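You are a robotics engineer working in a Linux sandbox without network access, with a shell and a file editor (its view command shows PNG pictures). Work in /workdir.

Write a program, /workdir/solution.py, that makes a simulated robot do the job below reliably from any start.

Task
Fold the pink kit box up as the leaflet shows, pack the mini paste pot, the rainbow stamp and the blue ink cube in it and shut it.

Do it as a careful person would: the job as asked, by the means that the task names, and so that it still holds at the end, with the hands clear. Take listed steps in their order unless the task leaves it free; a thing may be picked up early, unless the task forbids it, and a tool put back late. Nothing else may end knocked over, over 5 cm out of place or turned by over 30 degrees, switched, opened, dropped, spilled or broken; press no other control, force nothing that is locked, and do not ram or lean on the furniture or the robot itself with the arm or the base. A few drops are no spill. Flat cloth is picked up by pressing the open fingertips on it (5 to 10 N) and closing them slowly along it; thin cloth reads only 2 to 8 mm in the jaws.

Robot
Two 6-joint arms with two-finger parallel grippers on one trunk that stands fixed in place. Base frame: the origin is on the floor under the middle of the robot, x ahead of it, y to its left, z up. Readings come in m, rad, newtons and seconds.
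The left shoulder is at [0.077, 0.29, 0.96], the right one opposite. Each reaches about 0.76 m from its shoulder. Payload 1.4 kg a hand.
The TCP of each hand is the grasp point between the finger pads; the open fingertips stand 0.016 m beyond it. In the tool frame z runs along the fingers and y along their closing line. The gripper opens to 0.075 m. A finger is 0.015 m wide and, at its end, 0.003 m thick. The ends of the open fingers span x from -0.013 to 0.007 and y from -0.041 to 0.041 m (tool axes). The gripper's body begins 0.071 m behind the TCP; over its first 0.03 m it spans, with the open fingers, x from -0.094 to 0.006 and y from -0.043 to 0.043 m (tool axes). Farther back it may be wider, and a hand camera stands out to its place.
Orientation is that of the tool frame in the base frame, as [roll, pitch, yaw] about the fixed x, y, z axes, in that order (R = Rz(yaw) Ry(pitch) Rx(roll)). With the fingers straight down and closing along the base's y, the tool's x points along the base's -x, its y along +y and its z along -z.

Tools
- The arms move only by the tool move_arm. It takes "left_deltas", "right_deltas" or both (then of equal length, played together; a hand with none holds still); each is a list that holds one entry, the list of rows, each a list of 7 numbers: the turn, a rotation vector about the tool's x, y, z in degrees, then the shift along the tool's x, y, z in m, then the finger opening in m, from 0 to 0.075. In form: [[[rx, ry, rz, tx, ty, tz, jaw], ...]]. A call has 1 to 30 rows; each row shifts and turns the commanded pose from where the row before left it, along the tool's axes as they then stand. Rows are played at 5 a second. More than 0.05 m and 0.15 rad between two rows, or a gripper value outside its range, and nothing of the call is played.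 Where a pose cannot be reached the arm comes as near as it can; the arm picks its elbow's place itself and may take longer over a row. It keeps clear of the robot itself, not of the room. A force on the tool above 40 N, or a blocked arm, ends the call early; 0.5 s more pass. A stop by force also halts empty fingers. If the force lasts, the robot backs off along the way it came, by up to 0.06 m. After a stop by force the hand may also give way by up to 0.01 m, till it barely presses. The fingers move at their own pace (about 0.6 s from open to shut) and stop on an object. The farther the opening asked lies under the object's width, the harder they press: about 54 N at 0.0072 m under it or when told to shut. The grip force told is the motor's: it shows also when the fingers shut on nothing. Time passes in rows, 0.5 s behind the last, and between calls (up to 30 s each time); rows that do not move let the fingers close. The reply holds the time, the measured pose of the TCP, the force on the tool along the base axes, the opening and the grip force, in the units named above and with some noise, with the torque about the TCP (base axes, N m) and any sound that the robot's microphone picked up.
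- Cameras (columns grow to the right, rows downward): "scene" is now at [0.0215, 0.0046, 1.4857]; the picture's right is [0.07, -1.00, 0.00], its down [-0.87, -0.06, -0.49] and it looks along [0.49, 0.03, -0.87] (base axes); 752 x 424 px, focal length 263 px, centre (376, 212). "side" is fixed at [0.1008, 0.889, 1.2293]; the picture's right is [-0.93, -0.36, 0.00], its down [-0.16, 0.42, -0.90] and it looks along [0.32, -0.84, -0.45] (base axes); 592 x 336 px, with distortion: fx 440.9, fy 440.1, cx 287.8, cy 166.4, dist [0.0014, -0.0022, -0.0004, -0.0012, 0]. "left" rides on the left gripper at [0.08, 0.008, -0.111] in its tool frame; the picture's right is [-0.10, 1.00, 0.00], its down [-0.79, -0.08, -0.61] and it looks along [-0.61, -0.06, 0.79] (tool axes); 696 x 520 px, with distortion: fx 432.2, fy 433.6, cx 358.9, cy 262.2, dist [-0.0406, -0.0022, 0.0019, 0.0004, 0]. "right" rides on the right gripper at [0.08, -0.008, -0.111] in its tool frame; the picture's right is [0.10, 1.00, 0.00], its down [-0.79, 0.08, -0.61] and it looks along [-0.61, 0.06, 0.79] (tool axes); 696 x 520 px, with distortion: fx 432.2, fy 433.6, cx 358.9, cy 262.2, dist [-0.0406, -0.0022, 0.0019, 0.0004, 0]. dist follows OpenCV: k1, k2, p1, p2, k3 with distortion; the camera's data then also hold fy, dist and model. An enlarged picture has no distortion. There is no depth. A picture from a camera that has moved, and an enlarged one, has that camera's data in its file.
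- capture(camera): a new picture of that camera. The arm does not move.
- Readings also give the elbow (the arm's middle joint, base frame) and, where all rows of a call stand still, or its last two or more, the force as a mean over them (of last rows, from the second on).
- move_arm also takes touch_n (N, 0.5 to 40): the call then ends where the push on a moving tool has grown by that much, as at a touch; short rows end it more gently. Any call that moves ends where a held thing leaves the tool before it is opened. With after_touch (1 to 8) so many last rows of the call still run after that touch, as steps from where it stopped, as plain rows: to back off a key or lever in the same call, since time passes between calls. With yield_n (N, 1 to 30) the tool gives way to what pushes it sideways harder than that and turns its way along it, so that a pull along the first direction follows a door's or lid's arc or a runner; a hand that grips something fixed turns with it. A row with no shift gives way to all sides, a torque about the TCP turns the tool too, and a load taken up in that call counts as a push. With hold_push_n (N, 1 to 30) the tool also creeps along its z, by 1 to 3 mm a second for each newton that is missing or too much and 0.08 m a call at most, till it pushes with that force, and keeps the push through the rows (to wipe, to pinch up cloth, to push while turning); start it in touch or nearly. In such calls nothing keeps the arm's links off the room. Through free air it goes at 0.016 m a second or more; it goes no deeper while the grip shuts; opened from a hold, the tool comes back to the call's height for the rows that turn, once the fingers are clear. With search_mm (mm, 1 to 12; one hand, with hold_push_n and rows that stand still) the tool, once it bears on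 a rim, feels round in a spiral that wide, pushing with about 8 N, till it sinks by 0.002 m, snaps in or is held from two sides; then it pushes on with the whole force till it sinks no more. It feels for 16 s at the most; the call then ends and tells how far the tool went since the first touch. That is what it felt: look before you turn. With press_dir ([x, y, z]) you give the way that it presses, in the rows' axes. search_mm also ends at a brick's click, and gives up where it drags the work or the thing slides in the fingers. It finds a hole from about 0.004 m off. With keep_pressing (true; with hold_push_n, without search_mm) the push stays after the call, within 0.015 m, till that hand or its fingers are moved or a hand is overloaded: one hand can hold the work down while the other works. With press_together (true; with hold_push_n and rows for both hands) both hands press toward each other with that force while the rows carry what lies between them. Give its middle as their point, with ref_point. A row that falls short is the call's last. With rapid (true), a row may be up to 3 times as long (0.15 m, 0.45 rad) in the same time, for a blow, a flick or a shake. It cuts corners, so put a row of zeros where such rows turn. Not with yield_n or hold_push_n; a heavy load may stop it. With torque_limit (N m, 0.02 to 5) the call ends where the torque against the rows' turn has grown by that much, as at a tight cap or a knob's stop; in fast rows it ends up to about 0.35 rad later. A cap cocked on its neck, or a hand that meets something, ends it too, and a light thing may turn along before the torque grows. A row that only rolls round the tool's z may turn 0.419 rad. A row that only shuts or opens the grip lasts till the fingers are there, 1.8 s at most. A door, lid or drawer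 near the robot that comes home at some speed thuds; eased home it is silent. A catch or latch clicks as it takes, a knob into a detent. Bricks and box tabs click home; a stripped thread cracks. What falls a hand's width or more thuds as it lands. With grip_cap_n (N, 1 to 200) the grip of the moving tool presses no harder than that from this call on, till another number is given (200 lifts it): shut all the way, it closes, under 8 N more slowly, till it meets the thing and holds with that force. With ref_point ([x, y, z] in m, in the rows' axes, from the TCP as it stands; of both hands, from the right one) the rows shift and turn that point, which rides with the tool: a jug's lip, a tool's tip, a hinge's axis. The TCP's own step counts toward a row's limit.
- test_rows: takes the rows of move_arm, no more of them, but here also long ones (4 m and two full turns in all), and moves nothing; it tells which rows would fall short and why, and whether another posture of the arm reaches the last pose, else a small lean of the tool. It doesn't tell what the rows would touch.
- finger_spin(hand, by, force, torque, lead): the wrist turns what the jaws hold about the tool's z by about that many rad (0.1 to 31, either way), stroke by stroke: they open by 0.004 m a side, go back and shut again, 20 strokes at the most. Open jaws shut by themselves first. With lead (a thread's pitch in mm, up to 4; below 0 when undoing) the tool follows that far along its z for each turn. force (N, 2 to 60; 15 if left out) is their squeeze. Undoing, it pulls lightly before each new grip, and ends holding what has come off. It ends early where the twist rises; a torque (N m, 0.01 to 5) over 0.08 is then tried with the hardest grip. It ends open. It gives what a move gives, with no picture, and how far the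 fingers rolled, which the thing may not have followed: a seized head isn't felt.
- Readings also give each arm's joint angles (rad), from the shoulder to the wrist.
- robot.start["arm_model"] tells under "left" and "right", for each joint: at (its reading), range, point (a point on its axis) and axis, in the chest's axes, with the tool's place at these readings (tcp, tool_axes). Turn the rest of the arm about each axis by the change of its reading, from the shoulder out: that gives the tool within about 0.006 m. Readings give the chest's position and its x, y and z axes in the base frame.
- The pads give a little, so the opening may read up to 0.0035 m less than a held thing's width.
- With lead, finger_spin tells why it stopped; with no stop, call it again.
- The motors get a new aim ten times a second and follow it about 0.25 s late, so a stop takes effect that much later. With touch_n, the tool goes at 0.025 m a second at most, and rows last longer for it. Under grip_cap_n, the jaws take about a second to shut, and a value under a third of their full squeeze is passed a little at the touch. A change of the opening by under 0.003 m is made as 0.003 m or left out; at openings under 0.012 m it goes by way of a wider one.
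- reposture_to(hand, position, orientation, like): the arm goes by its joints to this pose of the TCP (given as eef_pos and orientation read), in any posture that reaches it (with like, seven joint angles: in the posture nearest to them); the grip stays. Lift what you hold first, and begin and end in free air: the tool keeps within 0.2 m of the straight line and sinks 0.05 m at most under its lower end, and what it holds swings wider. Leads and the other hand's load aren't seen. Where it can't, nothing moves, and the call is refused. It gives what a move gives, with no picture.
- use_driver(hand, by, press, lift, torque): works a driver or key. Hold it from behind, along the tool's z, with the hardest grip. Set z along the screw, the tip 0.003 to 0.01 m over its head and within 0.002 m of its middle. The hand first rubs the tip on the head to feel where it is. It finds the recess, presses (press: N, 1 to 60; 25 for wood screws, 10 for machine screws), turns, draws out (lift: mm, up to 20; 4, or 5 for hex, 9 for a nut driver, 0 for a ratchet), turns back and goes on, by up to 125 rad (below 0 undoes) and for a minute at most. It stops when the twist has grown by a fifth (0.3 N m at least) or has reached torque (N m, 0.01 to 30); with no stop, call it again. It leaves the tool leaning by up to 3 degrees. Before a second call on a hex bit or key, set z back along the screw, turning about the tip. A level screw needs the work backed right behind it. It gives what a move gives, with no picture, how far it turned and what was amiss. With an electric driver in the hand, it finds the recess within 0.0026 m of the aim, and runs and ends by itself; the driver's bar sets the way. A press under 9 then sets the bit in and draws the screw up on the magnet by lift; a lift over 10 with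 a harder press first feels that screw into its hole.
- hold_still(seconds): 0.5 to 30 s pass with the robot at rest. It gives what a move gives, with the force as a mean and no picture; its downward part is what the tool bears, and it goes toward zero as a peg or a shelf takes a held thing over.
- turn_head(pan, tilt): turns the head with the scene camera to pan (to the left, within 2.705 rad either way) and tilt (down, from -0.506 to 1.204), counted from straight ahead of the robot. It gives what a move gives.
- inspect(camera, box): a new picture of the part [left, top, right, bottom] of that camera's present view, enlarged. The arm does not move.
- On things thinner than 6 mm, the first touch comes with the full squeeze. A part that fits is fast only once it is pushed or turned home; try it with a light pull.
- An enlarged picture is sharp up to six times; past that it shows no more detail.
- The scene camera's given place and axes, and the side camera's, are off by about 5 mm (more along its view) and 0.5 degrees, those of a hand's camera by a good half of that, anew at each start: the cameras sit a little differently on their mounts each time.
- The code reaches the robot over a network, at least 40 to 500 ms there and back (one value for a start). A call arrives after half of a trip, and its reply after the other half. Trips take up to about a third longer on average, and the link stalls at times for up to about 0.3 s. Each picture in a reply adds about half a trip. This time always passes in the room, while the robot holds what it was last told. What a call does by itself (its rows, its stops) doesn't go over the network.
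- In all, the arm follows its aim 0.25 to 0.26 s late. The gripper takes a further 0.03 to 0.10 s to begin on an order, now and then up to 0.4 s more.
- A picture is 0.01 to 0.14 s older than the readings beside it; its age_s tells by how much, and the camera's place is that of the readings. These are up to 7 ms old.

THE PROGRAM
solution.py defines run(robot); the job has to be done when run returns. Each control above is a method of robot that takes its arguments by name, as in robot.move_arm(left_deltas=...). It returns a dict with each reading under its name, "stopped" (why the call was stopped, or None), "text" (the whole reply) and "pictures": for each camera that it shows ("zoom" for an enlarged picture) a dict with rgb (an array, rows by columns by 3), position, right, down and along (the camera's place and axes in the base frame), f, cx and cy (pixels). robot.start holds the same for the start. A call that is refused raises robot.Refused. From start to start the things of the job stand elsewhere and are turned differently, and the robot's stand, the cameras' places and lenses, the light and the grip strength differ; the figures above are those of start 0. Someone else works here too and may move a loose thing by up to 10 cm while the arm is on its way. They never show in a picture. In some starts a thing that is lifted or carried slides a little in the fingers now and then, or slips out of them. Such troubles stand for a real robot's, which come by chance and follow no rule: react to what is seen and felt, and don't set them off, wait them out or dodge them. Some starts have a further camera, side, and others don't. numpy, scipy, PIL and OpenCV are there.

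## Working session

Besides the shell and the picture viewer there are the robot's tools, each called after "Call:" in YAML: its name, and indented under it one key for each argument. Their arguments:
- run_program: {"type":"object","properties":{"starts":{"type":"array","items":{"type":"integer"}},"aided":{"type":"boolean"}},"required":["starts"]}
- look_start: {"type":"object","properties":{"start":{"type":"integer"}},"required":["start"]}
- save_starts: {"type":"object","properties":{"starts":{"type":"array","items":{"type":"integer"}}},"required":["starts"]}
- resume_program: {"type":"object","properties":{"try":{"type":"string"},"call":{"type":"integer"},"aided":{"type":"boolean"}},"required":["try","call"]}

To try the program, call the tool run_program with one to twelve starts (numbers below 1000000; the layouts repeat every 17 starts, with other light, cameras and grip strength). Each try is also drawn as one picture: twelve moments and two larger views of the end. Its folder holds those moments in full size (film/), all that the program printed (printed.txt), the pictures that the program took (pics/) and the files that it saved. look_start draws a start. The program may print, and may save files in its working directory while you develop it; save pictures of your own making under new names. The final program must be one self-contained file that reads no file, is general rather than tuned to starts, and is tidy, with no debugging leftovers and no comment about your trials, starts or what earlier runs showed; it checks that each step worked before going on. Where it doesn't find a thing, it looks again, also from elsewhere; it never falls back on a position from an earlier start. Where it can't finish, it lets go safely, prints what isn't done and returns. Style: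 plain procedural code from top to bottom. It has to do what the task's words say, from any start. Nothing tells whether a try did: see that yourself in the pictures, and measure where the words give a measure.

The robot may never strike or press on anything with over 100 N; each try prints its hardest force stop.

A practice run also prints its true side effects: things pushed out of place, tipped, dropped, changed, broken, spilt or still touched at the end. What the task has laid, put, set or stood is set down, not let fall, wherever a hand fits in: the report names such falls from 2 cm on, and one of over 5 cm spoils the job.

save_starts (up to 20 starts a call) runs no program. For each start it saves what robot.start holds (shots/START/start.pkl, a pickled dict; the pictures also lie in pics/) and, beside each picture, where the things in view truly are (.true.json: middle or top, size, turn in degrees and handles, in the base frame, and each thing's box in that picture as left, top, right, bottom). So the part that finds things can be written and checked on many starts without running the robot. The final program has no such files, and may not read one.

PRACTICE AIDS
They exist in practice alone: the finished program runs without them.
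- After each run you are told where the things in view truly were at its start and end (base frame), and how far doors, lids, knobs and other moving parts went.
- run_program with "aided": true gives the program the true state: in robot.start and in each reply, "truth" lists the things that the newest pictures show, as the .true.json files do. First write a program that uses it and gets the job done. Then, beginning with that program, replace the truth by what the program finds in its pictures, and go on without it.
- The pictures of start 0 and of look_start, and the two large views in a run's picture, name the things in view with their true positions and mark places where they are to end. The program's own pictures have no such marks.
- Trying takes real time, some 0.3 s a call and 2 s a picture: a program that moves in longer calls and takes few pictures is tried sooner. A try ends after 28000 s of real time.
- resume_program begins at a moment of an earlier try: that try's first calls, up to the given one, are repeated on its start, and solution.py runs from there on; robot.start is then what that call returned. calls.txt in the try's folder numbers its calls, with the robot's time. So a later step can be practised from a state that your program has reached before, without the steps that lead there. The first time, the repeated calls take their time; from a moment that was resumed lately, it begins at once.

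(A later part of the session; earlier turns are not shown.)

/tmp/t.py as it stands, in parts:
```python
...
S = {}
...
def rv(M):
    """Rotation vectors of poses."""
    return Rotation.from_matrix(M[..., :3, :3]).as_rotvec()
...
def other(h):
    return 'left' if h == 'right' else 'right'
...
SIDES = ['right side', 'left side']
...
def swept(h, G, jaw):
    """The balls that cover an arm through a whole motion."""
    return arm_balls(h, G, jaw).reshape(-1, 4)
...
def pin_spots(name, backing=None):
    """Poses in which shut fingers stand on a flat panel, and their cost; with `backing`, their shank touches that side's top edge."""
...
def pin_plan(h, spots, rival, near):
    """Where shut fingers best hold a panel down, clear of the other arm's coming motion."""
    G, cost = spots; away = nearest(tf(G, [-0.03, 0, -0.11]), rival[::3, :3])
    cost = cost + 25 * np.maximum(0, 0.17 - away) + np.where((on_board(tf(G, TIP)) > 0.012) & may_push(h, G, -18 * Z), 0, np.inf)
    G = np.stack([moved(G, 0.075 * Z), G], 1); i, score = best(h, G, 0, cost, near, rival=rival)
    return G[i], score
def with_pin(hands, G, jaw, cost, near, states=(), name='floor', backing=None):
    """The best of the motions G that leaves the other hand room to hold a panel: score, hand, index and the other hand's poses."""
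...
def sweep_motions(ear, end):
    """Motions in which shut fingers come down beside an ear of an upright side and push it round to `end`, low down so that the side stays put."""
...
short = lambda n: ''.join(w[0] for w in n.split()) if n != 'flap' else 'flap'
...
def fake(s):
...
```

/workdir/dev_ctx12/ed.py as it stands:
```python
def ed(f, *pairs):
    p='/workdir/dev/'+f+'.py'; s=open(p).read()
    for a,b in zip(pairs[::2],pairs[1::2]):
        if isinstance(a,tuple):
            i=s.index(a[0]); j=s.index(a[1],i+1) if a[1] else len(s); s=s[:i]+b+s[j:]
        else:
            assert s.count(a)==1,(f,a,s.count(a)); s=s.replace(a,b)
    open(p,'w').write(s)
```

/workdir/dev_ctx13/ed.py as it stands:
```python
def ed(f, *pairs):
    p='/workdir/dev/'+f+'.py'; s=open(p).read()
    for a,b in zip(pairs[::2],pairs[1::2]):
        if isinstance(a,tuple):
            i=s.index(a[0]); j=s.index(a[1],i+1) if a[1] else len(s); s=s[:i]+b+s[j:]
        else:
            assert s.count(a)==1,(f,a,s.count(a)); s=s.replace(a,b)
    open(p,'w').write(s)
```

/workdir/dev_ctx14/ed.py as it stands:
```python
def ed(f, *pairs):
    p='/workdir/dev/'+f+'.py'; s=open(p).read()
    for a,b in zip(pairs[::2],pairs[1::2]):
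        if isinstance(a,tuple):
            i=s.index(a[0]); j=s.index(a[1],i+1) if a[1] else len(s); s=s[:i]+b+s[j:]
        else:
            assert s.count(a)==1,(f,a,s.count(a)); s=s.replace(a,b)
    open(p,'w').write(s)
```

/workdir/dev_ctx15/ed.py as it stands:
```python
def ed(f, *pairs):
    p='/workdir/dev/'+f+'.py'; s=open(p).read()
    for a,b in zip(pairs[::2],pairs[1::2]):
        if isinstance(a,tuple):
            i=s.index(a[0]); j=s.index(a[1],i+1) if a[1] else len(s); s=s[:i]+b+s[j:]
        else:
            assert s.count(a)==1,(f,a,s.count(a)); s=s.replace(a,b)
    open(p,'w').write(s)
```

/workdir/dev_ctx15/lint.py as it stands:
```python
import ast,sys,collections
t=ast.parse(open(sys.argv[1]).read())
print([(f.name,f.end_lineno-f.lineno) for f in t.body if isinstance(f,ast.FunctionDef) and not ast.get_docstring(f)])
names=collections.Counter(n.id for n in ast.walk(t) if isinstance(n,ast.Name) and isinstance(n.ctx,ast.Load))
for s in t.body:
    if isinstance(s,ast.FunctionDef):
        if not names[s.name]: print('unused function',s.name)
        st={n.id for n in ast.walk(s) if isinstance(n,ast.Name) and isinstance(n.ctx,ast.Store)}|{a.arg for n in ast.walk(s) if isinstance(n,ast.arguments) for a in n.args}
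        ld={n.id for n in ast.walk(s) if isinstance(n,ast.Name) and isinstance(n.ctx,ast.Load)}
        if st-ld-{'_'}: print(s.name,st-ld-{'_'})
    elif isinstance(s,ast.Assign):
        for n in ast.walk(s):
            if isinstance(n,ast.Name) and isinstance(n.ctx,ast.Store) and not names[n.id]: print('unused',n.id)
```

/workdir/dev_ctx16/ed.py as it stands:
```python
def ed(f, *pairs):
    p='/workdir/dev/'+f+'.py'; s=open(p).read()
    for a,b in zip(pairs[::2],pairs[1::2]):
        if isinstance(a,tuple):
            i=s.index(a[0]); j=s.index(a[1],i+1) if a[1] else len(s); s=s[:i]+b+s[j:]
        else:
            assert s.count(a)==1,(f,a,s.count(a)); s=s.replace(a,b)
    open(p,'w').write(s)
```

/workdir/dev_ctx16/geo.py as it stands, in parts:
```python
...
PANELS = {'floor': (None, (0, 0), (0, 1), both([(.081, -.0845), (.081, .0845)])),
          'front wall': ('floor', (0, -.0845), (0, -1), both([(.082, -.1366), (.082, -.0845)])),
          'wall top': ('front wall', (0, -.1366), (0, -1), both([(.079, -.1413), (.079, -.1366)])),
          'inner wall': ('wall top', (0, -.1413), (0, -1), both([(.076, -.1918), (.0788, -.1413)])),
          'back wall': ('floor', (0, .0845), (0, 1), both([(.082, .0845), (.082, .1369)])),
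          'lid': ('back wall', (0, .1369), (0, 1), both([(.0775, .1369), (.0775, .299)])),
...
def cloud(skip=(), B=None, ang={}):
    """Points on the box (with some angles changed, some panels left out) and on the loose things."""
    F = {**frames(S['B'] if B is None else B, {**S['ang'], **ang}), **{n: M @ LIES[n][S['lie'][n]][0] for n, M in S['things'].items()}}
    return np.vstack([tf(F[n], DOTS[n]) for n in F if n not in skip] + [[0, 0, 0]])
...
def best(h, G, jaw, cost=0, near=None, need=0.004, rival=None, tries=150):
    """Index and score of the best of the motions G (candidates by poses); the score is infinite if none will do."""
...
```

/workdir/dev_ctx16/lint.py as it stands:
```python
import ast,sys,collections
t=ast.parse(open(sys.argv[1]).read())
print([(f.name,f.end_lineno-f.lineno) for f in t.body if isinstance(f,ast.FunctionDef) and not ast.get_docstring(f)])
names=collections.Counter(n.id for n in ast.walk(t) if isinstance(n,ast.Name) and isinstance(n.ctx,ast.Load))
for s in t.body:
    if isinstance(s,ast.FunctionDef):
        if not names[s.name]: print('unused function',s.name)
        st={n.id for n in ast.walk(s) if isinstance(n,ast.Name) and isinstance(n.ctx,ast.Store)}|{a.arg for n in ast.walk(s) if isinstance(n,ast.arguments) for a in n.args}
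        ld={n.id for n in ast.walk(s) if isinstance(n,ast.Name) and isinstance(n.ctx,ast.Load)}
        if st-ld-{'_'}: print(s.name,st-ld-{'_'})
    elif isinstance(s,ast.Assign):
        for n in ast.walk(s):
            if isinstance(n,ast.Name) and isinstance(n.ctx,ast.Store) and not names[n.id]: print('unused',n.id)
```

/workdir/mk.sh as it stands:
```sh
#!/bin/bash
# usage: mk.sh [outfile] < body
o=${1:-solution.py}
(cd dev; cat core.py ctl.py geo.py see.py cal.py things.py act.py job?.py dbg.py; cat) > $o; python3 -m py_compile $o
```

```bash
cd /workdir; cat > /tmp/body.txt <<'E'
fake('p1_266'); print({short(k): round(v,1) for k,v in S['ang'].items() if abs(v)>1}, S['B'][:3,3], np.degrees(rv(S['B'])))
ear='left back ear'
base=dict(S['ang'])
for ls,llw in ((base['left side'],base['left lid wing']),(80,27),(81.5,27),(83,27),(84.5,27),(86,27),(88,27),(base['left side'],3)):
    S['ang'].update({'left side':ls,'left lid wing':llw})
    G, cost, push, states = sweep_motions(ear, 145); some = [0, 1, 5, 8, 11]; near = [cloud()] * 2 + [cloud([ear], *states[j - 2]) for j in some[2:]]
    alone=[best(h, G[:, some], 0, cost, near, 0.002, [], 30)[1] for h in H]
    sp=pin_spots('floor','left side')
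    print(round(ls,1),round(llw), np.round(alone,2), np.isfinite(sp[1]).sum(), with_pin(H, G[:, some], 0, cost, near, states[-1:], backing=PANELS[ear][0])[:3])
E
./mk.sh /tmp/t.py < /tmp/body.txt; OMP_NUM_THREADS=1 python3 /tmp/t.py; sed -n 121,173p dev/geo.py
```

```text
{'ls': 83.2, 'lfe': 84.7, 'llw': 27.0, 'rs': 80.0, 'rfe': 83.2, 'rbe': 86.4} [0.3751 0.0632 0.7379] [ 0.      0.     20.7687]
83.2 27 [2.25 3.05] 3072 (np.float64(5.11922227825391), 'left', np.int64(1277))
80 27 [2.47 2.94] 2914 (np.float64(5.322200808295419), 'left', np.int64(1277))
81.5 27 [2.37 2.99] 2985 (np.float64(5.228801951728027), 'left', np.int64(1277))
83 27 [2.26 3.04] 3072 (np.float64(5.131372702164506), 'left', np.int64(1277))
84.5 27 [2.16 3.09] 3072 (np.float64(5.0509347453745), 'left', np.int64(1277))
86 27 [2.06 3.13] 3072 (np.float64(4.953317855647262), 'left', np.int64(1277))
88 27 [2.01 3.24] 3072 (np.float64(4.892215816115041), 'left', np.int64(1277))
83.2 3 [2.25 3.05] 3072 (np.float64(5.11922227825391), 'left', np.int64(1277))
def room_gap(h, G, b, shy=0):
    """Clearance of an arm's balls from the robot's beam (truly, and as the robot reckons), its shoulder, the table and what stands round the board."""
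    r = b[..., 3]; u, v, z = np.moveaxis(tf(inv(S['board']), b[..., :3]), -1, 0)
    off = ((fk(S['arm'][h], as_read(S['arm'][h], postures(h, G), 1)) - G) @ [0, 0, -0.07, 1])[..., None, :]
    beam = np.minimum(beam_gap(b) - 0.004, beam_gap(b + off) - 0.015 - shy)
    leaflet = np.maximum(np.maximum(0.2 + 0.35 * z - u, z - 0.27), np.maximum(v - 0.32, -0.38 - v)) - r
    tins = np.maximum(np.maximum(0.42 - np.abs(v), z - np.where(v > 0, 0.04, 0.016)), 0.02 - u) - r
    bystanders = np.minimum(leaflet, tins)
    # where a loose thing stands, nothing else does
    for P in [M[:3, 3] for M in S['things'].values() if on_board(M[:3, 3]) < 0.02]:
        bystanders = np.maximum(bystanders, np.minimum(0.008, 0.085 - np.linalg.norm(b[..., :3] - P, axis=-1)))
    board = np.linalg.norm(np.maximum(0, [np.abs(u) - BOARD[0], np.abs(v) - BOARD[1], z]), axis=0)
    table = np.where(np.isin(np.arange(r.shape[-1]), TIPS), 1, np.minimum(board, z + 0.008) - r + 0.004)
    shoulder = np.hypot(np.linalg.norm(b[..., :2] - S['arm'][h]['point'][0, :2], axis=-1), np.maximum(0, b[..., 2] - 1.02)) - r - 0.058 - shy
    return np.minimum(np.minimum.reduce([beam, bystanders, table, v + 0.6 - r]).min(-1), shoulder[..., :len(HAND)].min(-1))
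def rival_of(h):
    """The balls that cover the other arm."""
    return swept(other(h), aim(other(h)), S['arm'][other(h)]['jaw'])
def gaps(G, balls, jaw, near, rival):
    """Clearance of each pose of a motion from the points `near` (one set, or one for each pose) and from the other arm."""
    sets = near if isinstance(near, list) else [near] * len(G); out = []
    for g, b, P, jaw in zip(G, balls, sets, np.broadcast_to(jaw, len(G))):
        close = P[np.linalg.norm(P - tf(g, [-0.02, 0, -0.08]), axis=1) < 0.17]
        out.append((min(hand_gap(g, jaw, close) if len(close) else 1, (cdist(b[-10:, :3], P[::3]) - b[-10:, 3:]).min()),
                    (cdist(b[:, :3], rival[:, :3]) - b[:, 3:] - rival[:, 3]).min() if len(rival) else 1))
    return np.array(out)
def best(h, G, jaw, cost=0, near=None, need=0.004, rival=None, tries=150):
    """Index and score of the best of the motions G (candidates by poses); the score is infinite if none will do."""
    def ease(G):
        q = postures(h, G); free = margin(S['arm'][h], q, 'safe').min(1)
        return np.where((free > 0.07) & (np.abs(np.diff(q, axis=1)).max((1, 2), initial=0) < 2), 6 * np.maximum(0, 0.35 - free), np.inf)
    if len(G) == 0: return 0, np.inf
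    score = cost + piecemeal(ease, G) + 0.8 * S['again'] * np.random.default_rng(S['again']).random(len(G)); ok = np.flatnonzero(np.isfinite(score))
    ok = ok[np.argsort(score[ok])[:1500]]; balls = arm_balls(h, G[ok], jaw); fixed = room_gap(h, G[ok], balls).min(1)
    score = score[ok] + 40 * np.maximum(0, 0.015 - fixed) + np.where(fixed < 0.003, np.inf, 0)
    near = cloud() if near is None else near; found = (0, np.inf)
    if rival is None: rival = rival_of(h)
    for n, i in enumerate(np.argsort(score)):
        if score[i] >= found[1] or (n > tries and found[1] < np.inf): break
        clear, away = gaps(G[ok[i]], balls[i], jaw, near, rival).min(0)
        total = score[i] + 100 * max(0, need + 0.008 - clear) + 40 * max(0, 0.05 - away)
        if clear >= need and away > 0.022 and total < found[1]: found = (ok[i], total)
    return found
def choose(what, h, G, *args, **kw):
    """Index of the best motion; it is trouble if there is none."""
    i, score = best(h, G, *args, **kw)
    if score == np.inf: raise Trouble('the %s hand finds no way to %s' % (h, what))
    note(what, h, '%.2f' % score)
    return i
def stances(most, step=12):
    """Rotations of a tool that leans up to `most` degrees from straight down, any way round; and their lean."""
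    a, b, roll = grid(np.arange(-5, 6) * step, np.arange(-5, 6) * step, np.arange(0, 360, 30)); lean = np.hypot(a, b); k = lean <= most
    return Rv(np.radians(np.c_[a, b, 0 * a][k])) @ turns(Z, roll[k]) @ DOWN, lean[k]
```

```bash
cd /workdir; cat > /tmp/body.txt <<'E'
import glob
for name in ['p1_266','p1_241']+sorted(glob.glob('/workdir/state/[lm]*_2??.pkl')):
    name=name.split('/')[-1].replace('.pkl','')
    fake(name)
    todo=[e for e in ('right front ear', 'right back ear', 'left front ear', 'left back ear') if S['ang'][e]<60]
    if not todo or min(S['ang'][n] for n in SIDES)<72: continue
    ear=todo[0]; out=[]
    for S['again'] in range(4):
        G, cost, push, states = sweep_motions(ear, 145); some = [0, 1, 5, 8, 11]; near = [cloud()] * 2 + [cloud([ear], *states[j - 2]) for j in some[2:]]
        r=with_pin(H, G[:, some], 0, cost, near, states[-1:], backing=PANELS[ear][0]); out.append('%.1f%s'%(r[0],(r[1] or '-')[0]))
    print(name,short(ear),S['B'][:2,3].round(3),np.degrees(rv(S['B']))[2].round(),*out,flush=True)
E
./mk.sh /tmp/t.py < /tmp/body.txt; time OMP_NUM_THREADS=1 timeout 560 python3 /tmp/t.py
```

```text
p1_266 lbe [0.375 0.063] 21.0 inf- 5.1l 5.7l 6.5l
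p1_241 lfe [0.375 0.065] 21.0 4.1r 4.2r inf- 4.5r
l0_204 rbe [0.385 0.045] 25.0 3.5l 3.9l 4.3l 6.4l
l0_232 lfe [0.385 0.045] 25.0 3.7r 3.9r inf- 3.0r
l0_258 lbe [0.385 0.044] 25.0 5.9l 6.5l 6.9l 6.7l
l12_216 lfe [0.409 0.05 ] 24.0 3.8r 3.9r inf- 3.0r
l12_245 lbe [0.409 0.049] 24.0 3.9l 4.0l 4.4l 3.9l
l14_201 rfe [0.38 0.04] 24.0 3.8r 4.9r 4.6r 3.5r
l14_233 rbe [0.38 0.04] 24.0 3.6l 4.1l 4.4l 6.5l
l14_258 lfe [0.38 0.04] 24.0 inf- 3.9r 2.6r 4.4r
l14_287 lbe [0.381 0.039] 24.0 5.8l 6.4l 6.8l 6.6l
l15_200 rbe [0.384 0.052] 25.0 3.5l 3.9l 4.4l 6.4l
l15_225 lfe [0.384 0.052] 25.0 3.7r 3.9r inf- 3.0r
l15_249 lbe [0.385 0.051] 25.0 6.0l 6.6l 7.0l 6.7l
m0_202 rbe [0.38  0.047] 25.0 3.4l 3.8l 4.3l 6.3l
m0_225 lfe [0.38  0.047] 25.0 3.8r 3.9r inf- 3.0r
m0_250 lbe [0.38  0.046] 24.0 5.9l 5.7l 7.0l 6.7l
m2_205 rfe [0.385 0.028] 25.0 3.8r 4.1r 4.6r 4.0r
m2_234 rbe [0.385 0.027] 25.0 3.7l 4.1l 4.5l 6.6l
m2_264 lfe [0.385 0.027] 25.0 3.7r 3.9r inf- 3.0r
m2_290 lbe [0.386 0.026] 25.0 6.1l 6.7l 7.1l 6.8l
m7_206 rfe [0.378 0.049] 25.0 3.8r 4.0r 4.6r 4.1r
m7_233 rbe [0.379 0.048] 24.0 3.7l 4.1l 4.4l 6.5l
m7_259 lfe [0.379 0.049] 24.0 3.8r 3.9r inf- 4.5r
m7_288 lbe [0.379 0.048] 24.0 6.1l 5.5l 5.9l 6.7l
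real	2m48.919s
user	2m43.558s
sys	0m5.313s
```

```bash
cd /workdir/dev; python3 - <<'E'
from ed import ed
ed('act', """    for h in hands:
        across = np.maximum(0, 0.15 + body * (1 if h == 'right' else -1)); tried = set()
        for shy in (2, 12, 40):
            i, score = best(h, G, jaw, cost + shy * across, near, 0.002, [], 30); score -= shy * across[i]
            if score >= found[0] or i in tried: continue
            P, more = pin_plan(other(h), spots, swept(h, G[i], jaw), around); tried.add(i)
            if score + more < found[0]: found = (score + more, h, i, P)
    return found""", """    rng = np.random.default_rng(0); tried = set()
    for spread in (0, 2, 4):
        for h in hands:
            for shy in (2, 12, 40):
                extra = shy * np.maximum(0, 0.15 + body * (1 if h == 'right' else -1)) + spread * rng.random(len(G))
                i, score = best(h, G, jaw, cost + extra, near, 0.002, [], 30); score -= extra[i]
                if score >= found[0] or (h, i) in tried: continue
                P, more = pin_plan(other(h), spots, swept(h, G[i], jaw), around); tried.add((h, i))
                if score + more < found[0]: found = (score + more, h, i, P)
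        if found[0] < np.inf or not tried: break
    return found""")
E
cd ..; ./mk.sh /tmp/t.py < /tmp/body.txt; ./mk.sh /tmp/t2.py < dev/all.txt; (OMP_NUM_THREADS=1 timeout 560 python3 /tmp/t2.py '[1,7,12,16]' > /tmp/o2.txt 2>&1 &) ; time OMP_NUM_THREADS=1 timeout 560 python3 /tmp/t.py; sleep 60; cat /tmp/o2.txt
```

```text
p1_266 lbe [0.375 0.063] 21.0 4.8l 5.1l 5.7l 6.5l
p1_241 lfe [0.375 0.065] 21.0 4.1r 4.2r 3.4r 4.5r
l0_204 rbe [0.385 0.045] 25.0 3.5l 3.9l 4.3l 6.4l
l0_232 lfe [0.385 0.045] 25.0 3.7r 3.9r 3.4r 3.0r
l0_258 lbe [0.385 0.044] 25.0 5.9l 6.5l 6.9l 6.7l
l12_216 lfe [0.409 0.05 ] 24.0 3.8r 3.9r 3.4r 3.0r
l12_245 lbe [0.409 0.049] 24.0 3.9l 4.0l 4.4l 3.9l
l14_201 rfe [0.38 0.04] 24.0 3.8r 4.9r 4.6r 3.5r
l14_233 rbe [0.38 0.04] 24.0 3.6l 4.1l 4.4l 6.5l
l14_258 lfe [0.38 0.04] 24.0 3.6r 3.9r 2.6r 4.4r
l14_287 lbe [0.381 0.039] 24.0 5.8l 6.4l 6.8l 6.6l
l15_200 rbe [0.384 0.052] 25.0 3.5l 3.9l 4.4l 6.4l
l15_225 lfe [0.384 0.052] 25.0 3.7r 3.9r 3.4r 3.0r
l15_249 lbe [0.385 0.051] 25.0 6.0l 6.6l 7.0l 6.7l
m0_202 rbe [0.38  0.047] 25.0 3.4l 3.8l 4.3l 6.3l
m0_225 lfe [0.38  0.047] 25.0 3.8r 3.9r 3.4r 3.0r
m0_250 lbe [0.38  0.046] 24.0 5.9l 5.7l 7.0l 6.7l
m2_205 rfe [0.385 0.028] 25.0 3.8r 4.1r 4.6r 4.0r
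m2_234 rbe [0.385 0.027] 25.0 3.7l 4.1l 4.5l 6.6l
m2_264 lfe [0.385 0.027] 25.0 3.7r 3.9r 3.5r 3.0r
m2_290 lbe [0.386 0.026] 25.0 6.1l 6.7l 7.1l 6.8l
m7_206 rfe [0.378 0.049] 25.0 3.8r 4.0r 4.6r 4.1r
m7_233 rbe [0.379 0.048] 24.0 3.7l 4.1l 4.4l 6.5l
m7_259 lfe [0.379 0.049] 24.0 3.8r 3.9r 3.5r 4.5r
m7_288 lbe [0.379 0.048] 24.0 6.1l 5.5l 5.9l 6.7l
-- 1 ++++++++++++++++13s 2736
-- 7 ++++++++++++++++14s 2808
-- 12 ++++++++++++++++13s 2784
-- 16 ++++++++++++++Trouble: the rainbow stamp is not well in the grip
Trouble: the rainbow stamp is nowhere to be seen
Trouble: the rainbow stamp is nowhere to be seen
Trouble: the rainbow stamp is nowhere to be seen
Trouble: the rainbow stamp is nowhere to be seen
Trouble: the rainbow stamp is nowhere to be seen
Trouble: the rainbow stamp is nowhere to be seen
Trouble: the rainbow stamp is nowhere to be seen
Trouble: the rainbow stamp is nowhere to be seen
Trouble: the rainbow stamp is nowhere to be seen
Trouble: the rainbow stamp is nowhere to be seen
Trouble: the rainbow stamp is nowhere to be seen
Trouble: the rainbow stamp is nowhere to be seen
Trouble: the rainbow stamp is nowhere to be seen
Trouble: the rainbow stamp is nowhere to be seen
Trouble: could not pack the pot, the stamp and the cube
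16s 4807
real	3m12.576s
user	3m5.071s
sys	0m6.194s
```

```bash
cd /workdir; python3 dev/tidy.py solution.py; python3 dev/lint.py solution.py; cp solution.py keep/final_v4.py; diff keep/final_v3.py keep/final_v4.py | head -80
```

```text
2911 lines
[('unit', 1), ('moved', 1), ('fk', 1), ('other', 1), ('read_pose', 1), ('dwell', 1), ('gap', 1), ('lifted', 1), ('is_round', 1), ('camera_pose', 2), ('hand_view', 1), ('posture', 1), ('resting_now', 1), ('unpin', 2), ('in_way', 1), ('others', 1), ('inside', 1)]
unused function run
1613,1624c1613,1628
<     for h in hands:
<         across = np.maximum(0, 0.15 + body * (1 if h == 'right' else -1))
<         tried = set()
<         for shy in (2, 12, 40):
<             i, score = best(h, G, jaw, cost + shy * across, near, 0.002, [], 30)
<             score -= shy * across[i]
<             if score >= found[0] or i in tried:
<                 continue
<             P, more = pin_plan(other(h), spots, swept(h, G[i], jaw), around)
<             tried.add(i)
<             if score + more < found[0]:
<                 found = (score + more, h, i, P)
---
>     rng = np.random.default_rng(0)
>     tried = set()
>     for spread in (0, 2, 4):
>         for h in hands:
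>             for shy in (2, 12, 40):
>                 extra = shy * np.maximum(0, 0.15 + body * (1 if h == 'right' else -1)) + spread * rng.random(len(G))
>                 i, score = best(h, G, jaw, cost + extra, near, 0.002, [], 30)
>                 score -= extra[i]
>                 if score >= found[0] or (h, i) in tried:
>                     continue
>                 P, more = pin_plan(other(h), spots, swept(h, G[i], jaw), around)
>                 tried.add((h, i))
>                 if score + more < found[0]:
>                     found = (score + more, h, i, P)
>         if found[0] < np.inf or not tried:
>             break
2016c2020
<     side."""
---
>     side, and then bears down on the crease."""
2051c2055,2056
<     dwell(2)
---
>     attempt(press, h, S['B'][:3, :3] @ (14 * crease(name)[1] + 3 * Z), 4)
>     dwell(3)
```

Call:
run_program:
  starts: [3080,3081,3082,3083,3084,3085,3086,3087,3088,3089]
  aided: false

```text
start 3080: the program ran to its end; ended at 1342 s after 666 calls; force stops 0; side effects: none; picture: runs/086_start3080/film.png
truly, at the start (base frame, m): pink kit box middle [0.316, 0.126, 0.739], turned 47.0 degrees; mini paste pot middle [0.592, 0.071, 0.752], turned 122.0 degrees; pink kit box inside top [0.315, 0.126, 0.74], turned 47.0 degrees; rainbow stamp middle [0.503, -0.172, 0.749], turned -53.0 degrees; blue ink cube middle [0.369, -0.13, 0.748], turned -122.0 degrees; pink kit box right side middle [0.389, 0.203, 0.739], turned to -0.0 degrees (shut 90.0, open 0.0); black project board middle [0.311, 0.137, 0.734], turned -43.0 degrees; pink kit box front wall middle [0.396, 0.05, 0.739], turned to -0.0 degrees (shut 90.0, open 0.0); pink kit box right front ear middle [0.47, 0.127, 0.739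], turned to -0.0 degrees (shut 90.0, open 0.0); pink kit box back wall middle [0.235, 0.202, 0.739], turned to -0.0 degrees (shut 90.0, open 0.0); pink kit box right back ear middle [0.309, 0.279, 0.739], turned to 0.0 degrees (shut 90.0, open 0.0); pink kit box left front ear middle [0.323, -0.029, 0.739], turned to -0.0 degrees (shut 90.0, open 0.0); pink kit box wall top middle [0.417, 0.03, 0.739], turned to -0.0 degrees (shut 90.0, open 0.0); pink kit box left side middle [0.242, 0.048, 0.739], turned to -0.0 degrees (shut 90.0, open 0.0); pink kit box inner wall middle [0.437, 0.011, 0.739], turned to -0.0 degrees (shut 90.0, open 0.0); pink kit box left back ear middle [0.163, 0.124, 0.739], turned to 0.0 degrees (shut 90.0, open 0.0)
truly, at the end (base frame, m): pink kit box middle [0.381, 0.031, 0.739], turned 6.0 degrees; mini paste pot middle [0.404, 0.069, 0.754], turned 172.0 degrees; pink kit box inside top [0.38, 0.032, 0.74], turned 6.0 degrees; rainbow stamp middle [0.344, 0.063, 0.751], turned 6.0 degrees; blue ink cube middle [0.352, -0.002, 0.75], turned 6.0 degrees; shut purple tin middle [0.085, 0.552, 0.74], turned -33.0 degrees; shut green tin middle [0.164, 0.624, 0.74], turned -40.0 degrees; pink kit box wall top middle [0.389, -0.051, 0.791], turned to 85.5 degrees (shut 90.0, open 0.0); pink kit box left front ear middle [0.337, -0.056, 0.765], turned to 89.6 degrees (shut 90.0, open 0.0); pink kit box front wall middle [0.389, -0.054, 0.765], turned to 89.5 degrees (shut 90.0, open 0.0); pink kit box inner wall middle [0.389, -0.048, 0.766], turned to 93.7 degrees (shut 90.0, open 0.0); pink kit box lid flap middle [0.388, -0.045, 0.763], turned to 85.6 degrees (shut 90.0, open 0.0); shut orange tin middle [0.082, 0.636, 0.74], turned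 -65.0 degrees; pink kit box right front ear middle [0.441, -0.046, 0.765], turned to 89.6 degrees (shut 90.0, open 0.0); pink kit box left side middle [0.3, 0.023, 0.765], turned to 89.5 degrees (shut 90.0, open 0.0); pink kit box left lid wing middle [0.304, 0.026, 0.767], turned to 92.2 degrees (shut 90.0, open 0.0)
truly, parts that move: pink kit box right side turns from 90 (shut) to 0 (open) degrees: -0 at the start, -0 to 144.3 on the way, 89.5 at the end; pink kit box front wall turns from 90 (shut) to 0 (open) degrees: -0 at the start, -0 to 90.8 on the way, 89.5 at the end; pink kit box right front ear turns from 90 (shut) to 0 (open) degrees: -0 at the start, -6.9 to 146.3 on the way, 89.6 at the end; pink kit box back wall turns from 90 (shut) to 0 (open) degrees: -0 at the start, -3.9 to 90.5 on the way, 90.5 at the end; pink kit box right back ear turns from 90 (shut) to 0 (open) degrees: 0 at the start, -7.8 to 150.7 on the way, 90 at the end; pink kit box left front ear turns from 90 (shut) to 0 (open) degrees: -0 at the start, -6.4 to 158 on the way, 89.6 at the end; pink kit box wall top turns from 90 (shut) to 0 (open) degrees: -0 at the start, -0 to 97.5 on the way, 85.5 at the end; pink kit box left side turns from 90 (shut) to 0 (open) degrees: -0 at the start, -0 to 143.6 on the way, 89.5 at the end

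start 3081: the program ran to its end; ended at 1247 s after 667 calls; force stops 0; side effects: none; picture: runs/086_start3081/film.png
truly, at the start (base frame, m): pink kit box middle [0.399, 0.065, 0.739], turned 45.0 degrees; mini paste pot middle [0.537, -0.179, 0.752], turned 156.0 degrees; pink kit box inside top [0.398, 0.066, 0.74], turned 45.0 degrees; rainbow stamp middle [0.441, -0.163, 0.749], turned 101.0 degrees; blue ink cube middle [0.679, -0.023, 0.748], turned 138.0 degrees; pink kit box back wall middle [0.321, 0.144, 0.739], turned to -0.0 degrees (shut 90.0, open 0.0); pink kit box left back ear middle [0.246, 0.068, 0.739], turned to 0.0 degrees (shut 90.0, open 0.0); pink kit box lid middle [0.246, 0.219, 0.739], turned to 0.0 degrees (shut 90.0, open 0.0); black project board middle [0.395, 0.077, 0.734], turned -45.0 degrees; pink kit box left front ear middle [0.402, -0.089, 0.739], turned to -0.0 degrees (shut 90.0, open 0.0); pink kit box right back ear middle [0.397, 0.218, 0.739], turned to 0.0 degrees (shut 90.0, open 0.0); pink kit box left lid wing middle [0.173, 0.153, 0.739], turned to 0.0 degrees (shut 90.0, open 0.0); pink kit box left side middle [0.323, -0.01, 0.739], turned to -0.0 degrees (shut 90.0, open 0.0); pink kit box right lid wing middle [0.312, 0.291, 0.739], turned to 0.0 degrees (shut 90.0, open 0.0); pink kit box right side middle [0.475, 0.141, 0.739], turned to -0.0 degrees (shut 90.0, open 0.0); pink kit box lid flap middle [0.173, 0.292, 0.739], turned to 0.0 degrees (shut 90.0, open 0.0)
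truly, at the end (base frame, m): pink kit box middle [0.382, 0.026, 0.739], turned 5.0 degrees; mini paste pot middle [0.415, -0.001, 0.754], turned 25.0 degrees; pink kit box inside top [0.382, 0.027, 0.74], turned 5.0 degrees; rainbow stamp middle [0.346, 0.059, 0.751], turned 5.0 degrees; shut purple tin middle [0.085, 0.552, 0.74], turned -33.0 degrees; shut green tin middle [0.164, 0.624, 0.74], turned -40.0 degrees; pink kit box wall top middle [0.39, -0.056, 0.791], turned to 85.9 degrees (shut 90.0, open 0.0); pink kit box left front ear middle [0.338, -0.061, 0.765], turned to 89.6 degrees (shut 90.0, open 0.0); pink kit box front wall middle [0.39, -0.058, 0.765], turned to 89.5 degrees (shut 90.0, open 0.0); pink kit box inner wall middle [0.389, -0.053, 0.766], turned to 93.3 degrees (shut 90.0, open 0.0); pink kit box lid flap middle [0.389, -0.05, 0.763], turned to 86.2 degrees (shut 90.0, open 0.0); shut orange tin middle [0.082, 0.636, 0.74], turned -65.0 degrees; pink kit box left side middle [0.301, 0.019, 0.765], turned to 89.5 degrees (shut 90.0, open 0.0); pink kit box left lid wing middle [0.306, 0.021, 0.767], turned to 92.3 degrees (shut 90.0, open 0.0); pink kit box lid middle [0.382, 0.031, 0.788], turned to 93.8 degrees (shut 90.0, open 0.0); box leaflet middle [0.606, 0.355, 0.863], turned -49.0 degrees
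truly, parts that move: pink kit box back wall turns from 90 (shut) to 0 (open) degrees: -0 at the start, -11.5 to 90.5 on the way, 90.5 at the end; pink kit box left back ear turns from 90 (shut) to 0 (open) degrees: 0 at the start, -6.4 to 153 on the way, 89.5 at the end; pink kit box lid turns from 90 (shut) to 0 (open) degrees: 0 at the start, -1.9 to 93.8 on the way, 93.8 at the end; pink kit box left front ear turns from 90 (shut) to 0 (open) degrees: -0 at the start, -6.4 to 158.3 on the way, 89.6 at the end; pink kit box right back ear turns from 90 (shut) to 0 (open) degrees: 0 at the start, -7.2 to 172 on the way, 98 at the end; pink kit box left lid wing turns from 90 (shut) to 0 (open) degrees: 0 at the start, 0 to 160.7 on the way, 92.3 at the end; pink kit box left side turns from 90 (shut) to 0 (open) degrees: -0 at the start, -0 to 143.2 on the way, 89.5 at the end; pink kit box right lid wing turns from 90 (shut) to 0 (open) degrees: 0 at the start, 0 to 158.6 on the way, 93.5 at the end
Trouble: the inner wall has not rolled over

start 3082: the program ran to its end; ended at 1241 s after 607 calls; force stops 0; side effects: none; picture: runs/086_start3082/film.png
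truly, at the start (base frame, m): pink kit box middle [0.432, 0.108, 0.739], turned 0.0 degrees; mini paste pot middle [0.266, -0.178, 0.749], turned -130.0 degrees; pink kit box inside top [0.432, 0.11, 0.74], turned 0.0 degrees; rainbow stamp middle [0.534, -0.234, 0.749], turned 17.0 degrees; blue ink cube middle [0.327, -0.089, 0.748], turned 0.0 degrees; pink kit box left side middle [0.325, 0.108, 0.739], turned to -0.0 degrees (shut 90.0, open 0.0); pink kit box left back ear middle [0.324, 0.218, 0.739], turned to 0.0 degrees (shut 90.0, open 0.0); pink kit box left front ear middle [0.325, -0.004, 0.739], turned to -0.0 degrees (shut 90.0, open 0.0); black project board middle [0.437, 0.12, 0.734], turned -90.0 degrees; pink kit box inner wall middle [0.432, -0.059, 0.739], turned to -0.0 degrees (shut 90.0, open 0.0); pink kit box back wall middle [0.431, 0.219, 0.739], turned to -0.0 degrees (shut 90.0, open 0.0); pink kit box front wall middle [0.432, -0.002, 0.739], turned to -0.0 degrees (shut 90.0, open 0.0); pink kit box wall top middle [0.432, -0.031, 0.739], turned to -0.0 degrees (shut 90.0, open 0.0); pink kit box left lid wing middle [0.332, 0.329, 0.739], turned to 0.0 degrees (shut 90.0, open 0.0); pink kit box right side middle [0.539, 0.109, 0.739], turned to -0.0 degrees (shut 90.0, open 0.0); pink kit box lid middle [0.431, 0.326, 0.739], turned to 0.0 degrees (shut 90.0, open 0.0)
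truly, at the end (base frame, m): pink kit box middle [0.382, 0.03, 0.739], turned 5.0 degrees; mini paste pot middle [0.348, 0.059, 0.754], turned 144.0 degrees; pink kit box inside top [0.382, 0.031, 0.74], turned 5.0 degrees; rainbow stamp middle [0.351, -0.004, 0.751], turned 5.0 degrees; blue ink cube middle [0.42, 0.004, 0.75], turned 95.0 degrees; pink kit box wall top middle [0.389, -0.052, 0.791], turned to 83.9 degrees (shut 90.0, open 0.0); pink kit box left front ear middle [0.338, -0.057, 0.765], turned to 89.6 degrees (shut 90.0, open 0.0); pink kit box front wall middle [0.39, -0.055, 0.765], turned to 89.5 degrees (shut 90.0, open 0.0); pink kit box inner wall middle [0.389, -0.05, 0.766], turned to 95.3 degrees (shut 90.0, open 0.0); pink kit box lid flap middle [0.389, -0.046, 0.763], turned to 86.0 degrees (shut 90.0, open 0.0); pink kit box right front ear middle [0.441, -0.048, 0.765], turned to 89.6 degrees (shut 90.0, open 0.0); red ribbon reel middle [0.55, -0.37, 0.739], turned -90.0 degrees; pink kit box left side middle [0.301, 0.022, 0.765], turned to 89.5 degrees (shut 90.0, open 0.0); pink kit box left lid wing middle [0.305, 0.025, 0.767], turned to 92.6 degrees (shut 90.0, open 0.0); pink kit box lid middle [0.381, 0.035, 0.788], turned to 93.9 degrees (shut 90.0, open 0.0); pink kit box left back ear middle [0.321, 0.107, 0.765], turned to 89.5 degrees (shut 90.0, open 0.0)
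truly, parts that move: pink kit box left side turns from 90 (shut) to 0 (open) degrees: -0 at the start, -0 to 143.3 on the way, 89.5 at the end; pink kit box left back ear turns from 90 (shut) to 0 (open) degrees: 0 at the start, -6.4 to 150.8 on the way, 89.5 at the end; pink kit box left front ear turns from 90 (shut) to 0 (open) degrees: -0 at the start, -6.4 to 157.7 on the way, 89.6 at the end; pink kit box inner wall turns from 90 (shut) to 0 (open) degrees: -0 at the start, -0 to 106 on the way, 95.3 at the end; pink kit box back wall turns from 90 (shut) to 0 (open) degrees: -0 at the start, -0.4 to 90.5 on the way, 90.5 at the end; pink kit box front wall turns from 90 (shut) to 0 (open) degrees: -0 at the start, -0 to 90.7 on the way, 89.5 at the end; pink kit box wall top turns from 90 (shut) to 0 (open) degrees: -0 at the start, -0 to 90.2 on the way, 83.9 at the end; pink kit box left lid wing turns from 90 (shut) to 0 (open) degrees: 0 at the start, 0 to 159.1 on the way, 92.6 at the end

start 3083: the program ran to its end; ended at 1380 s after 757 calls; force stops 0; side effects: none; picture: runs/086_start3083/film.png
truly, at the start (base frame, m): pink kit box middle [0.473, 0.143, 0.739], turned 0.0 degrees; mini paste pot middle [0.476, -0.183, 0.752], turned -13.0 degrees; pink kit box inside top [0.474, 0.145, 0.74], turned 0.0 degrees; rainbow stamp middle [0.497, -0.093, 0.749], turned 71.0 degrees; blue ink cube middle [0.606, -0.189, 0.748], turned 113.0 degrees; pink kit box left side middle [0.366, 0.144, 0.739], turned to -0.0 degrees (shut 90.0, open 0.0); pink kit box left front ear middle [0.366, 0.033, 0.739], turned to -0.0 degrees (shut 90.0, open 0.0); pink kit box left back ear middle [0.368, 0.254, 0.739], turned to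 0.0 degrees (shut 90.0, open 0.0); black project board middle [0.479, 0.155, 0.734], turned -90.0 degrees; pink kit box front wall middle [0.473, 0.033, 0.739], turned to -0.0 degrees (shut 90.0, open 0.0); pink kit box wall top middle [0.472, 0.004, 0.739], turned to -0.0 degrees (shut 90.0, open 0.0); pink kit box back wall middle [0.474, 0.254, 0.739], turned to -0.0 degrees (shut 90.0, open 0.0); pink kit box inner wall middle [0.472, -0.024, 0.739], turned to -0.0 degrees (shut 90.0, open 0.0); pink kit box left lid wing middle [0.377, 0.366, 0.739], turned to 0.0 degrees (shut 90.0, open 0.0); pink kit box right side middle [0.581, 0.143, 0.739], turned to -0.0 degrees (shut 90.0, open 0.0); pink kit box right front ear middle [0.579, 0.031, 0.739], turned to -0.0 degrees (shut 90.0, open 0.0)
truly, at the end (base frame, m): pink kit box middle [0.384, 0.032, 0.739], turned 4.0 degrees; mini paste pot middle [0.348, 0.065, 0.754], turned -99.0 degrees; pink kit box inside top [0.384, 0.034, 0.74], turned 4.0 degrees; rainbow stamp middle [0.353, 0.001, 0.751], turned 4.0 degrees; blue ink cube middle [0.423, 0.007, 0.75], turned 94.0 degrees; pink kit box wall top middle [0.39, -0.05, 0.791], turned to 80.2 degrees (shut 90.0, open 0.0); pink kit box left front ear middle [0.338, -0.054, 0.765], turned to 89.6 degrees (shut 90.0, open 0.0); pink kit box front wall middle [0.39, -0.052, 0.765], turned to 89.5 degrees (shut 90.0, open 0.0); pink kit box inner wall middle [0.39, -0.047, 0.766], turned to 98.9 degrees (shut 90.0, open 0.0); pink kit box lid flap middle [0.39, -0.044, 0.763], turned to 87.0 degrees (shut 90.0, open 0.0); pink kit box right front ear middle [0.442, -0.046, 0.765], turned to 89.6 degrees (shut 90.0, open 0.0); pink kit box left side middle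 [0.303, 0.026, 0.765], turned to 89.5 degrees (shut 90.0, open 0.0); pink kit box left lid wing middle [0.308, 0.028, 0.767], turned to 93.1 degrees (shut 90.0, open 0.0); pink kit box lid middle [0.383, 0.037, 0.788], turned to 93.1 degrees (shut 90.0, open 0.0); pink kit box left back ear middle [0.324, 0.11, 0.765], turned to 91.2 degrees (shut 90.0, open 0.0); red ribbon reel middle [0.6, -0.37, 0.739], turned -90.0 degrees
truly, parts that move: pink kit box left side turns from 90 (shut) to 0 (open) degrees: -0 at the start, -0 to 143 on the way, 89.5 at the end; pink kit box left front ear turns from 90 (shut) to 0 (open) degrees: -0 at the start, -6.4 to 159.4 on the way, 89.6 at the end; pink kit box left back ear turns from 90 (shut) to 0 (open) degrees: 0 at the start, -6.4 to 172 on the way, 91.2 at the end; pink kit box front wall turns from 90 (shut) to 0 (open) degrees: -0 at the start, -0 to 90.8 on the way, 89.5 at the end; pink kit box wall top turns from 90 (shut) to 0 (open) degrees: -0 at the start, -0 to 87.3 on the way, 80.2 at the end; pink kit box back wall turns from 90 (shut) to 0 (open) degrees: -0 at the start, -0.6 to 90.6 on the way, 90.6 at the end; pink kit box inner wall turns from 90 (shut) to 0 (open) degrees: -0 at the start, -0 to 108 on the way, 98.9 at the end; pink kit box left lid wing turns from 90 (shut) to 0 (open) degrees: 0 at the start, 0 to 159 on the way, 93.1 at the end

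start 3084: the program ran to its end; ended at 1390 s after 675 calls; force stops 0; side effects: none; picture: runs/086_start3084/film.png
truly, at the start (base frame, m): pink kit box middle [0.363, 0.152, 0.739], turned -4.0 degrees; mini paste pot middle [0.282, -0.278, 0.752], turned -75.0 degrees; pink kit box inside top [0.363, 0.153, 0.74], turned -4.0 degrees; rainbow stamp middle [0.345, -0.205, 0.749], turned 107.0 degrees; blue ink cube middle [0.22, -0.165, 0.745], turned -40.0 degrees; pink kit box left front ear middle [0.249, 0.048, 0.739], turned to -0.0 degrees (shut 90.0, open 0.0); pink kit box left side middle [0.257, 0.16, 0.739], turned to -0.0 degrees (shut 90.0, open 0.0); pink kit box front wall middle [0.356, 0.042, 0.739], turned to -0.0 degrees (shut 90.0, open 0.0); pink kit box wall top middle [0.354, 0.013, 0.739], turned to 0.0 degrees (shut 90.0, open 0.0); pink kit box inner wall middle [0.352, -0.015, 0.739], turned to 0.0 degrees (shut 90.0, open 0.0); black project board middle [0.385, 0.106, 0.734], turned -89.0 degrees; pink kit box left back ear middle [0.265, 0.269, 0.739], turned to 0.0 degrees (shut 90.0, open 0.0); pink kit box right front ear middle [0.462, 0.033, 0.739], turned to -0.0 degrees (shut 90.0, open 0.0); pink kit box back wall middle [0.371, 0.263, 0.739], turned to -0.0 degrees (shut 90.0, open 0.0); pink kit box right side middle [0.47, 0.145, 0.739], turned to -0.0 degrees (shut 90.0, open 0.0); pink kit box right back ear middle [0.478, 0.254, 0.739], turned to 0.0 degrees (shut 90.0, open 0.0)
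truly, at the end (base frame, m): pink kit box middle [0.382, 0.031, 0.739], turned 5.0 degrees; mini paste pot middle [0.35, -0.001, 0.754], turned -71.0 degrees; pink kit box inside top [0.382, 0.032, 0.74], turned 5.0 degrees; rainbow stamp middle [0.346, 0.062, 0.751], turned 5.0 degrees; blue ink cube middle [0.417, 0.006, 0.75], turned 49.0 degrees; pink kit box wall top middle [0.389, -0.051, 0.791], turned to 87.5 degrees (shut 90.0, open 0.0); pink kit box left front ear middle [0.338, -0.056, 0.765], turned to 89.6 degrees (shut 90.0, open 0.0); pink kit box front wall middle [0.39, -0.053, 0.765], turned to 89.5 degrees (shut 90.0, open 0.0); pink kit box inner wall middle [0.389, -0.048, 0.766], turned to 91.7 degrees (shut 90.0, open 0.0); red ribbon reel middle [0.5, -0.37, 0.739], turned -90.0 degrees; pink kit box lid flap middle [0.389, -0.045, 0.763], turned to 86.1 degrees (shut 90.0, open 0.0); pink kit box right front ear middle [0.441, -0.046, 0.765], turned to 89.6 degrees (shut 90.0, open 0.0); pink kit box left side middle [0.301, 0.024, 0.765], turned to 89.8 degrees (shut 90.0, open 0.0); pink kit box left lid wing middle [0.305, 0.026, 0.767], turned to 92.7 degrees (shut 90.0, open 0.0); pink kit box lid middle [0.381, 0.036, 0.788], turned to 93.9 degrees (shut 90.0, open 0.0); white ribbon reel middle [0.552, -0.432, 0.739], turned -90.0 degrees
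truly, parts that move: pink kit box left front ear turns from 90 (shut) to 0 (open) degrees: -0 at the start, -6.4 to 156.3 on the way, 89.6 at the end; pink kit box left side turns from 90 (shut) to 0 (open) degrees: -0 at the start, -4.1 to 143.1 on the way, 89.8 at the end; pink kit box front wall turns from 90 (shut) to 0 (open) degrees: -0 at the start, -0.1 to 90.7 on the way, 89.5 at the end; pink kit box wall top turns from 90 (shut) to 0 (open) degrees: 0 at the start, 0 to 98.8 on the way, 87.5 at the end; pink kit box inner wall turns from 90 (shut) to 0 (open) degrees: 0 at the start, 0 to 102.9 on the way, 91.7 at the end; pink kit box left back ear turns from 90 (shut) to 0 (open) degrees: 0 at the start, -6.4 to 151.1 on the way, 90 at the end; pink kit box right front ear turns from 90 (shut) to 0 (open) degrees: -0 at the start, -6.4 to 148.9 on the way, 89.6 at the end; pink kit box back wall turns from 90 (shut) to 0 (open) degrees: -0 at the start, -3.3 to 90.5 on the way, 90.5 at the end
Trouble: the flap lies 20 mm from where it was expected

start 3085: the program ran to its end; ended at 1484 s after 726 calls; force stops 0; side effects: none; picture: runs/086_start3085/film.png
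truly, at the start (base frame, m): pink kit box middle [0.353, 0.126, 0.739], turned 2.0 degrees; mini paste pot middle [0.311, -0.266, 0.752], turned -171.0 degrees; pink kit box inside top [0.353, 0.127, 0.74], turned 2.0 degrees; rainbow stamp middle [0.412, -0.153, 0.749], turned 85.0 degrees; blue ink cube middle [0.52, -0.101, 0.748], turned -49.0 degrees; pink kit box left side middle [0.246, 0.122, 0.739], turned to -0.0 degrees (shut 90.0, open 0.0); black project board middle [0.38, 0.102, 0.734], turned -89.0 degrees; pink kit box front wall middle [0.357, 0.015, 0.739], turned to -0.0 degrees (shut 90.0, open 0.0); pink kit box back wall middle [0.35, 0.236, 0.739], turned to -0.0 degrees (shut 90.0, open 0.0); pink kit box left front ear middle [0.25, 0.011, 0.739], turned to -0.0 degrees (shut 90.0, open 0.0); pink kit box left back ear middle [0.243, 0.232, 0.739], turned to 0.0 degrees (shut 90.0, open 0.0); pink kit box wall top middle [0.357, -0.013, 0.739], turned to -0.0 degrees (shut 90.0, open 0.0); pink kit box right side middle [0.46, 0.129, 0.739], turned to -0.0 degrees (shut 90.0, open 0.0); pink kit box inner wall middle [0.358, -0.041, 0.739], turned to 0.0 degrees (shut 90.0, open 0.0); pink kit box right front ear middle [0.463, 0.017, 0.739], turned to -0.0 degrees (shut 90.0, open 0.0); pink kit box right back ear middle [0.457, 0.239, 0.739], turned to 0.0 degrees (shut 90.0, open 0.0)
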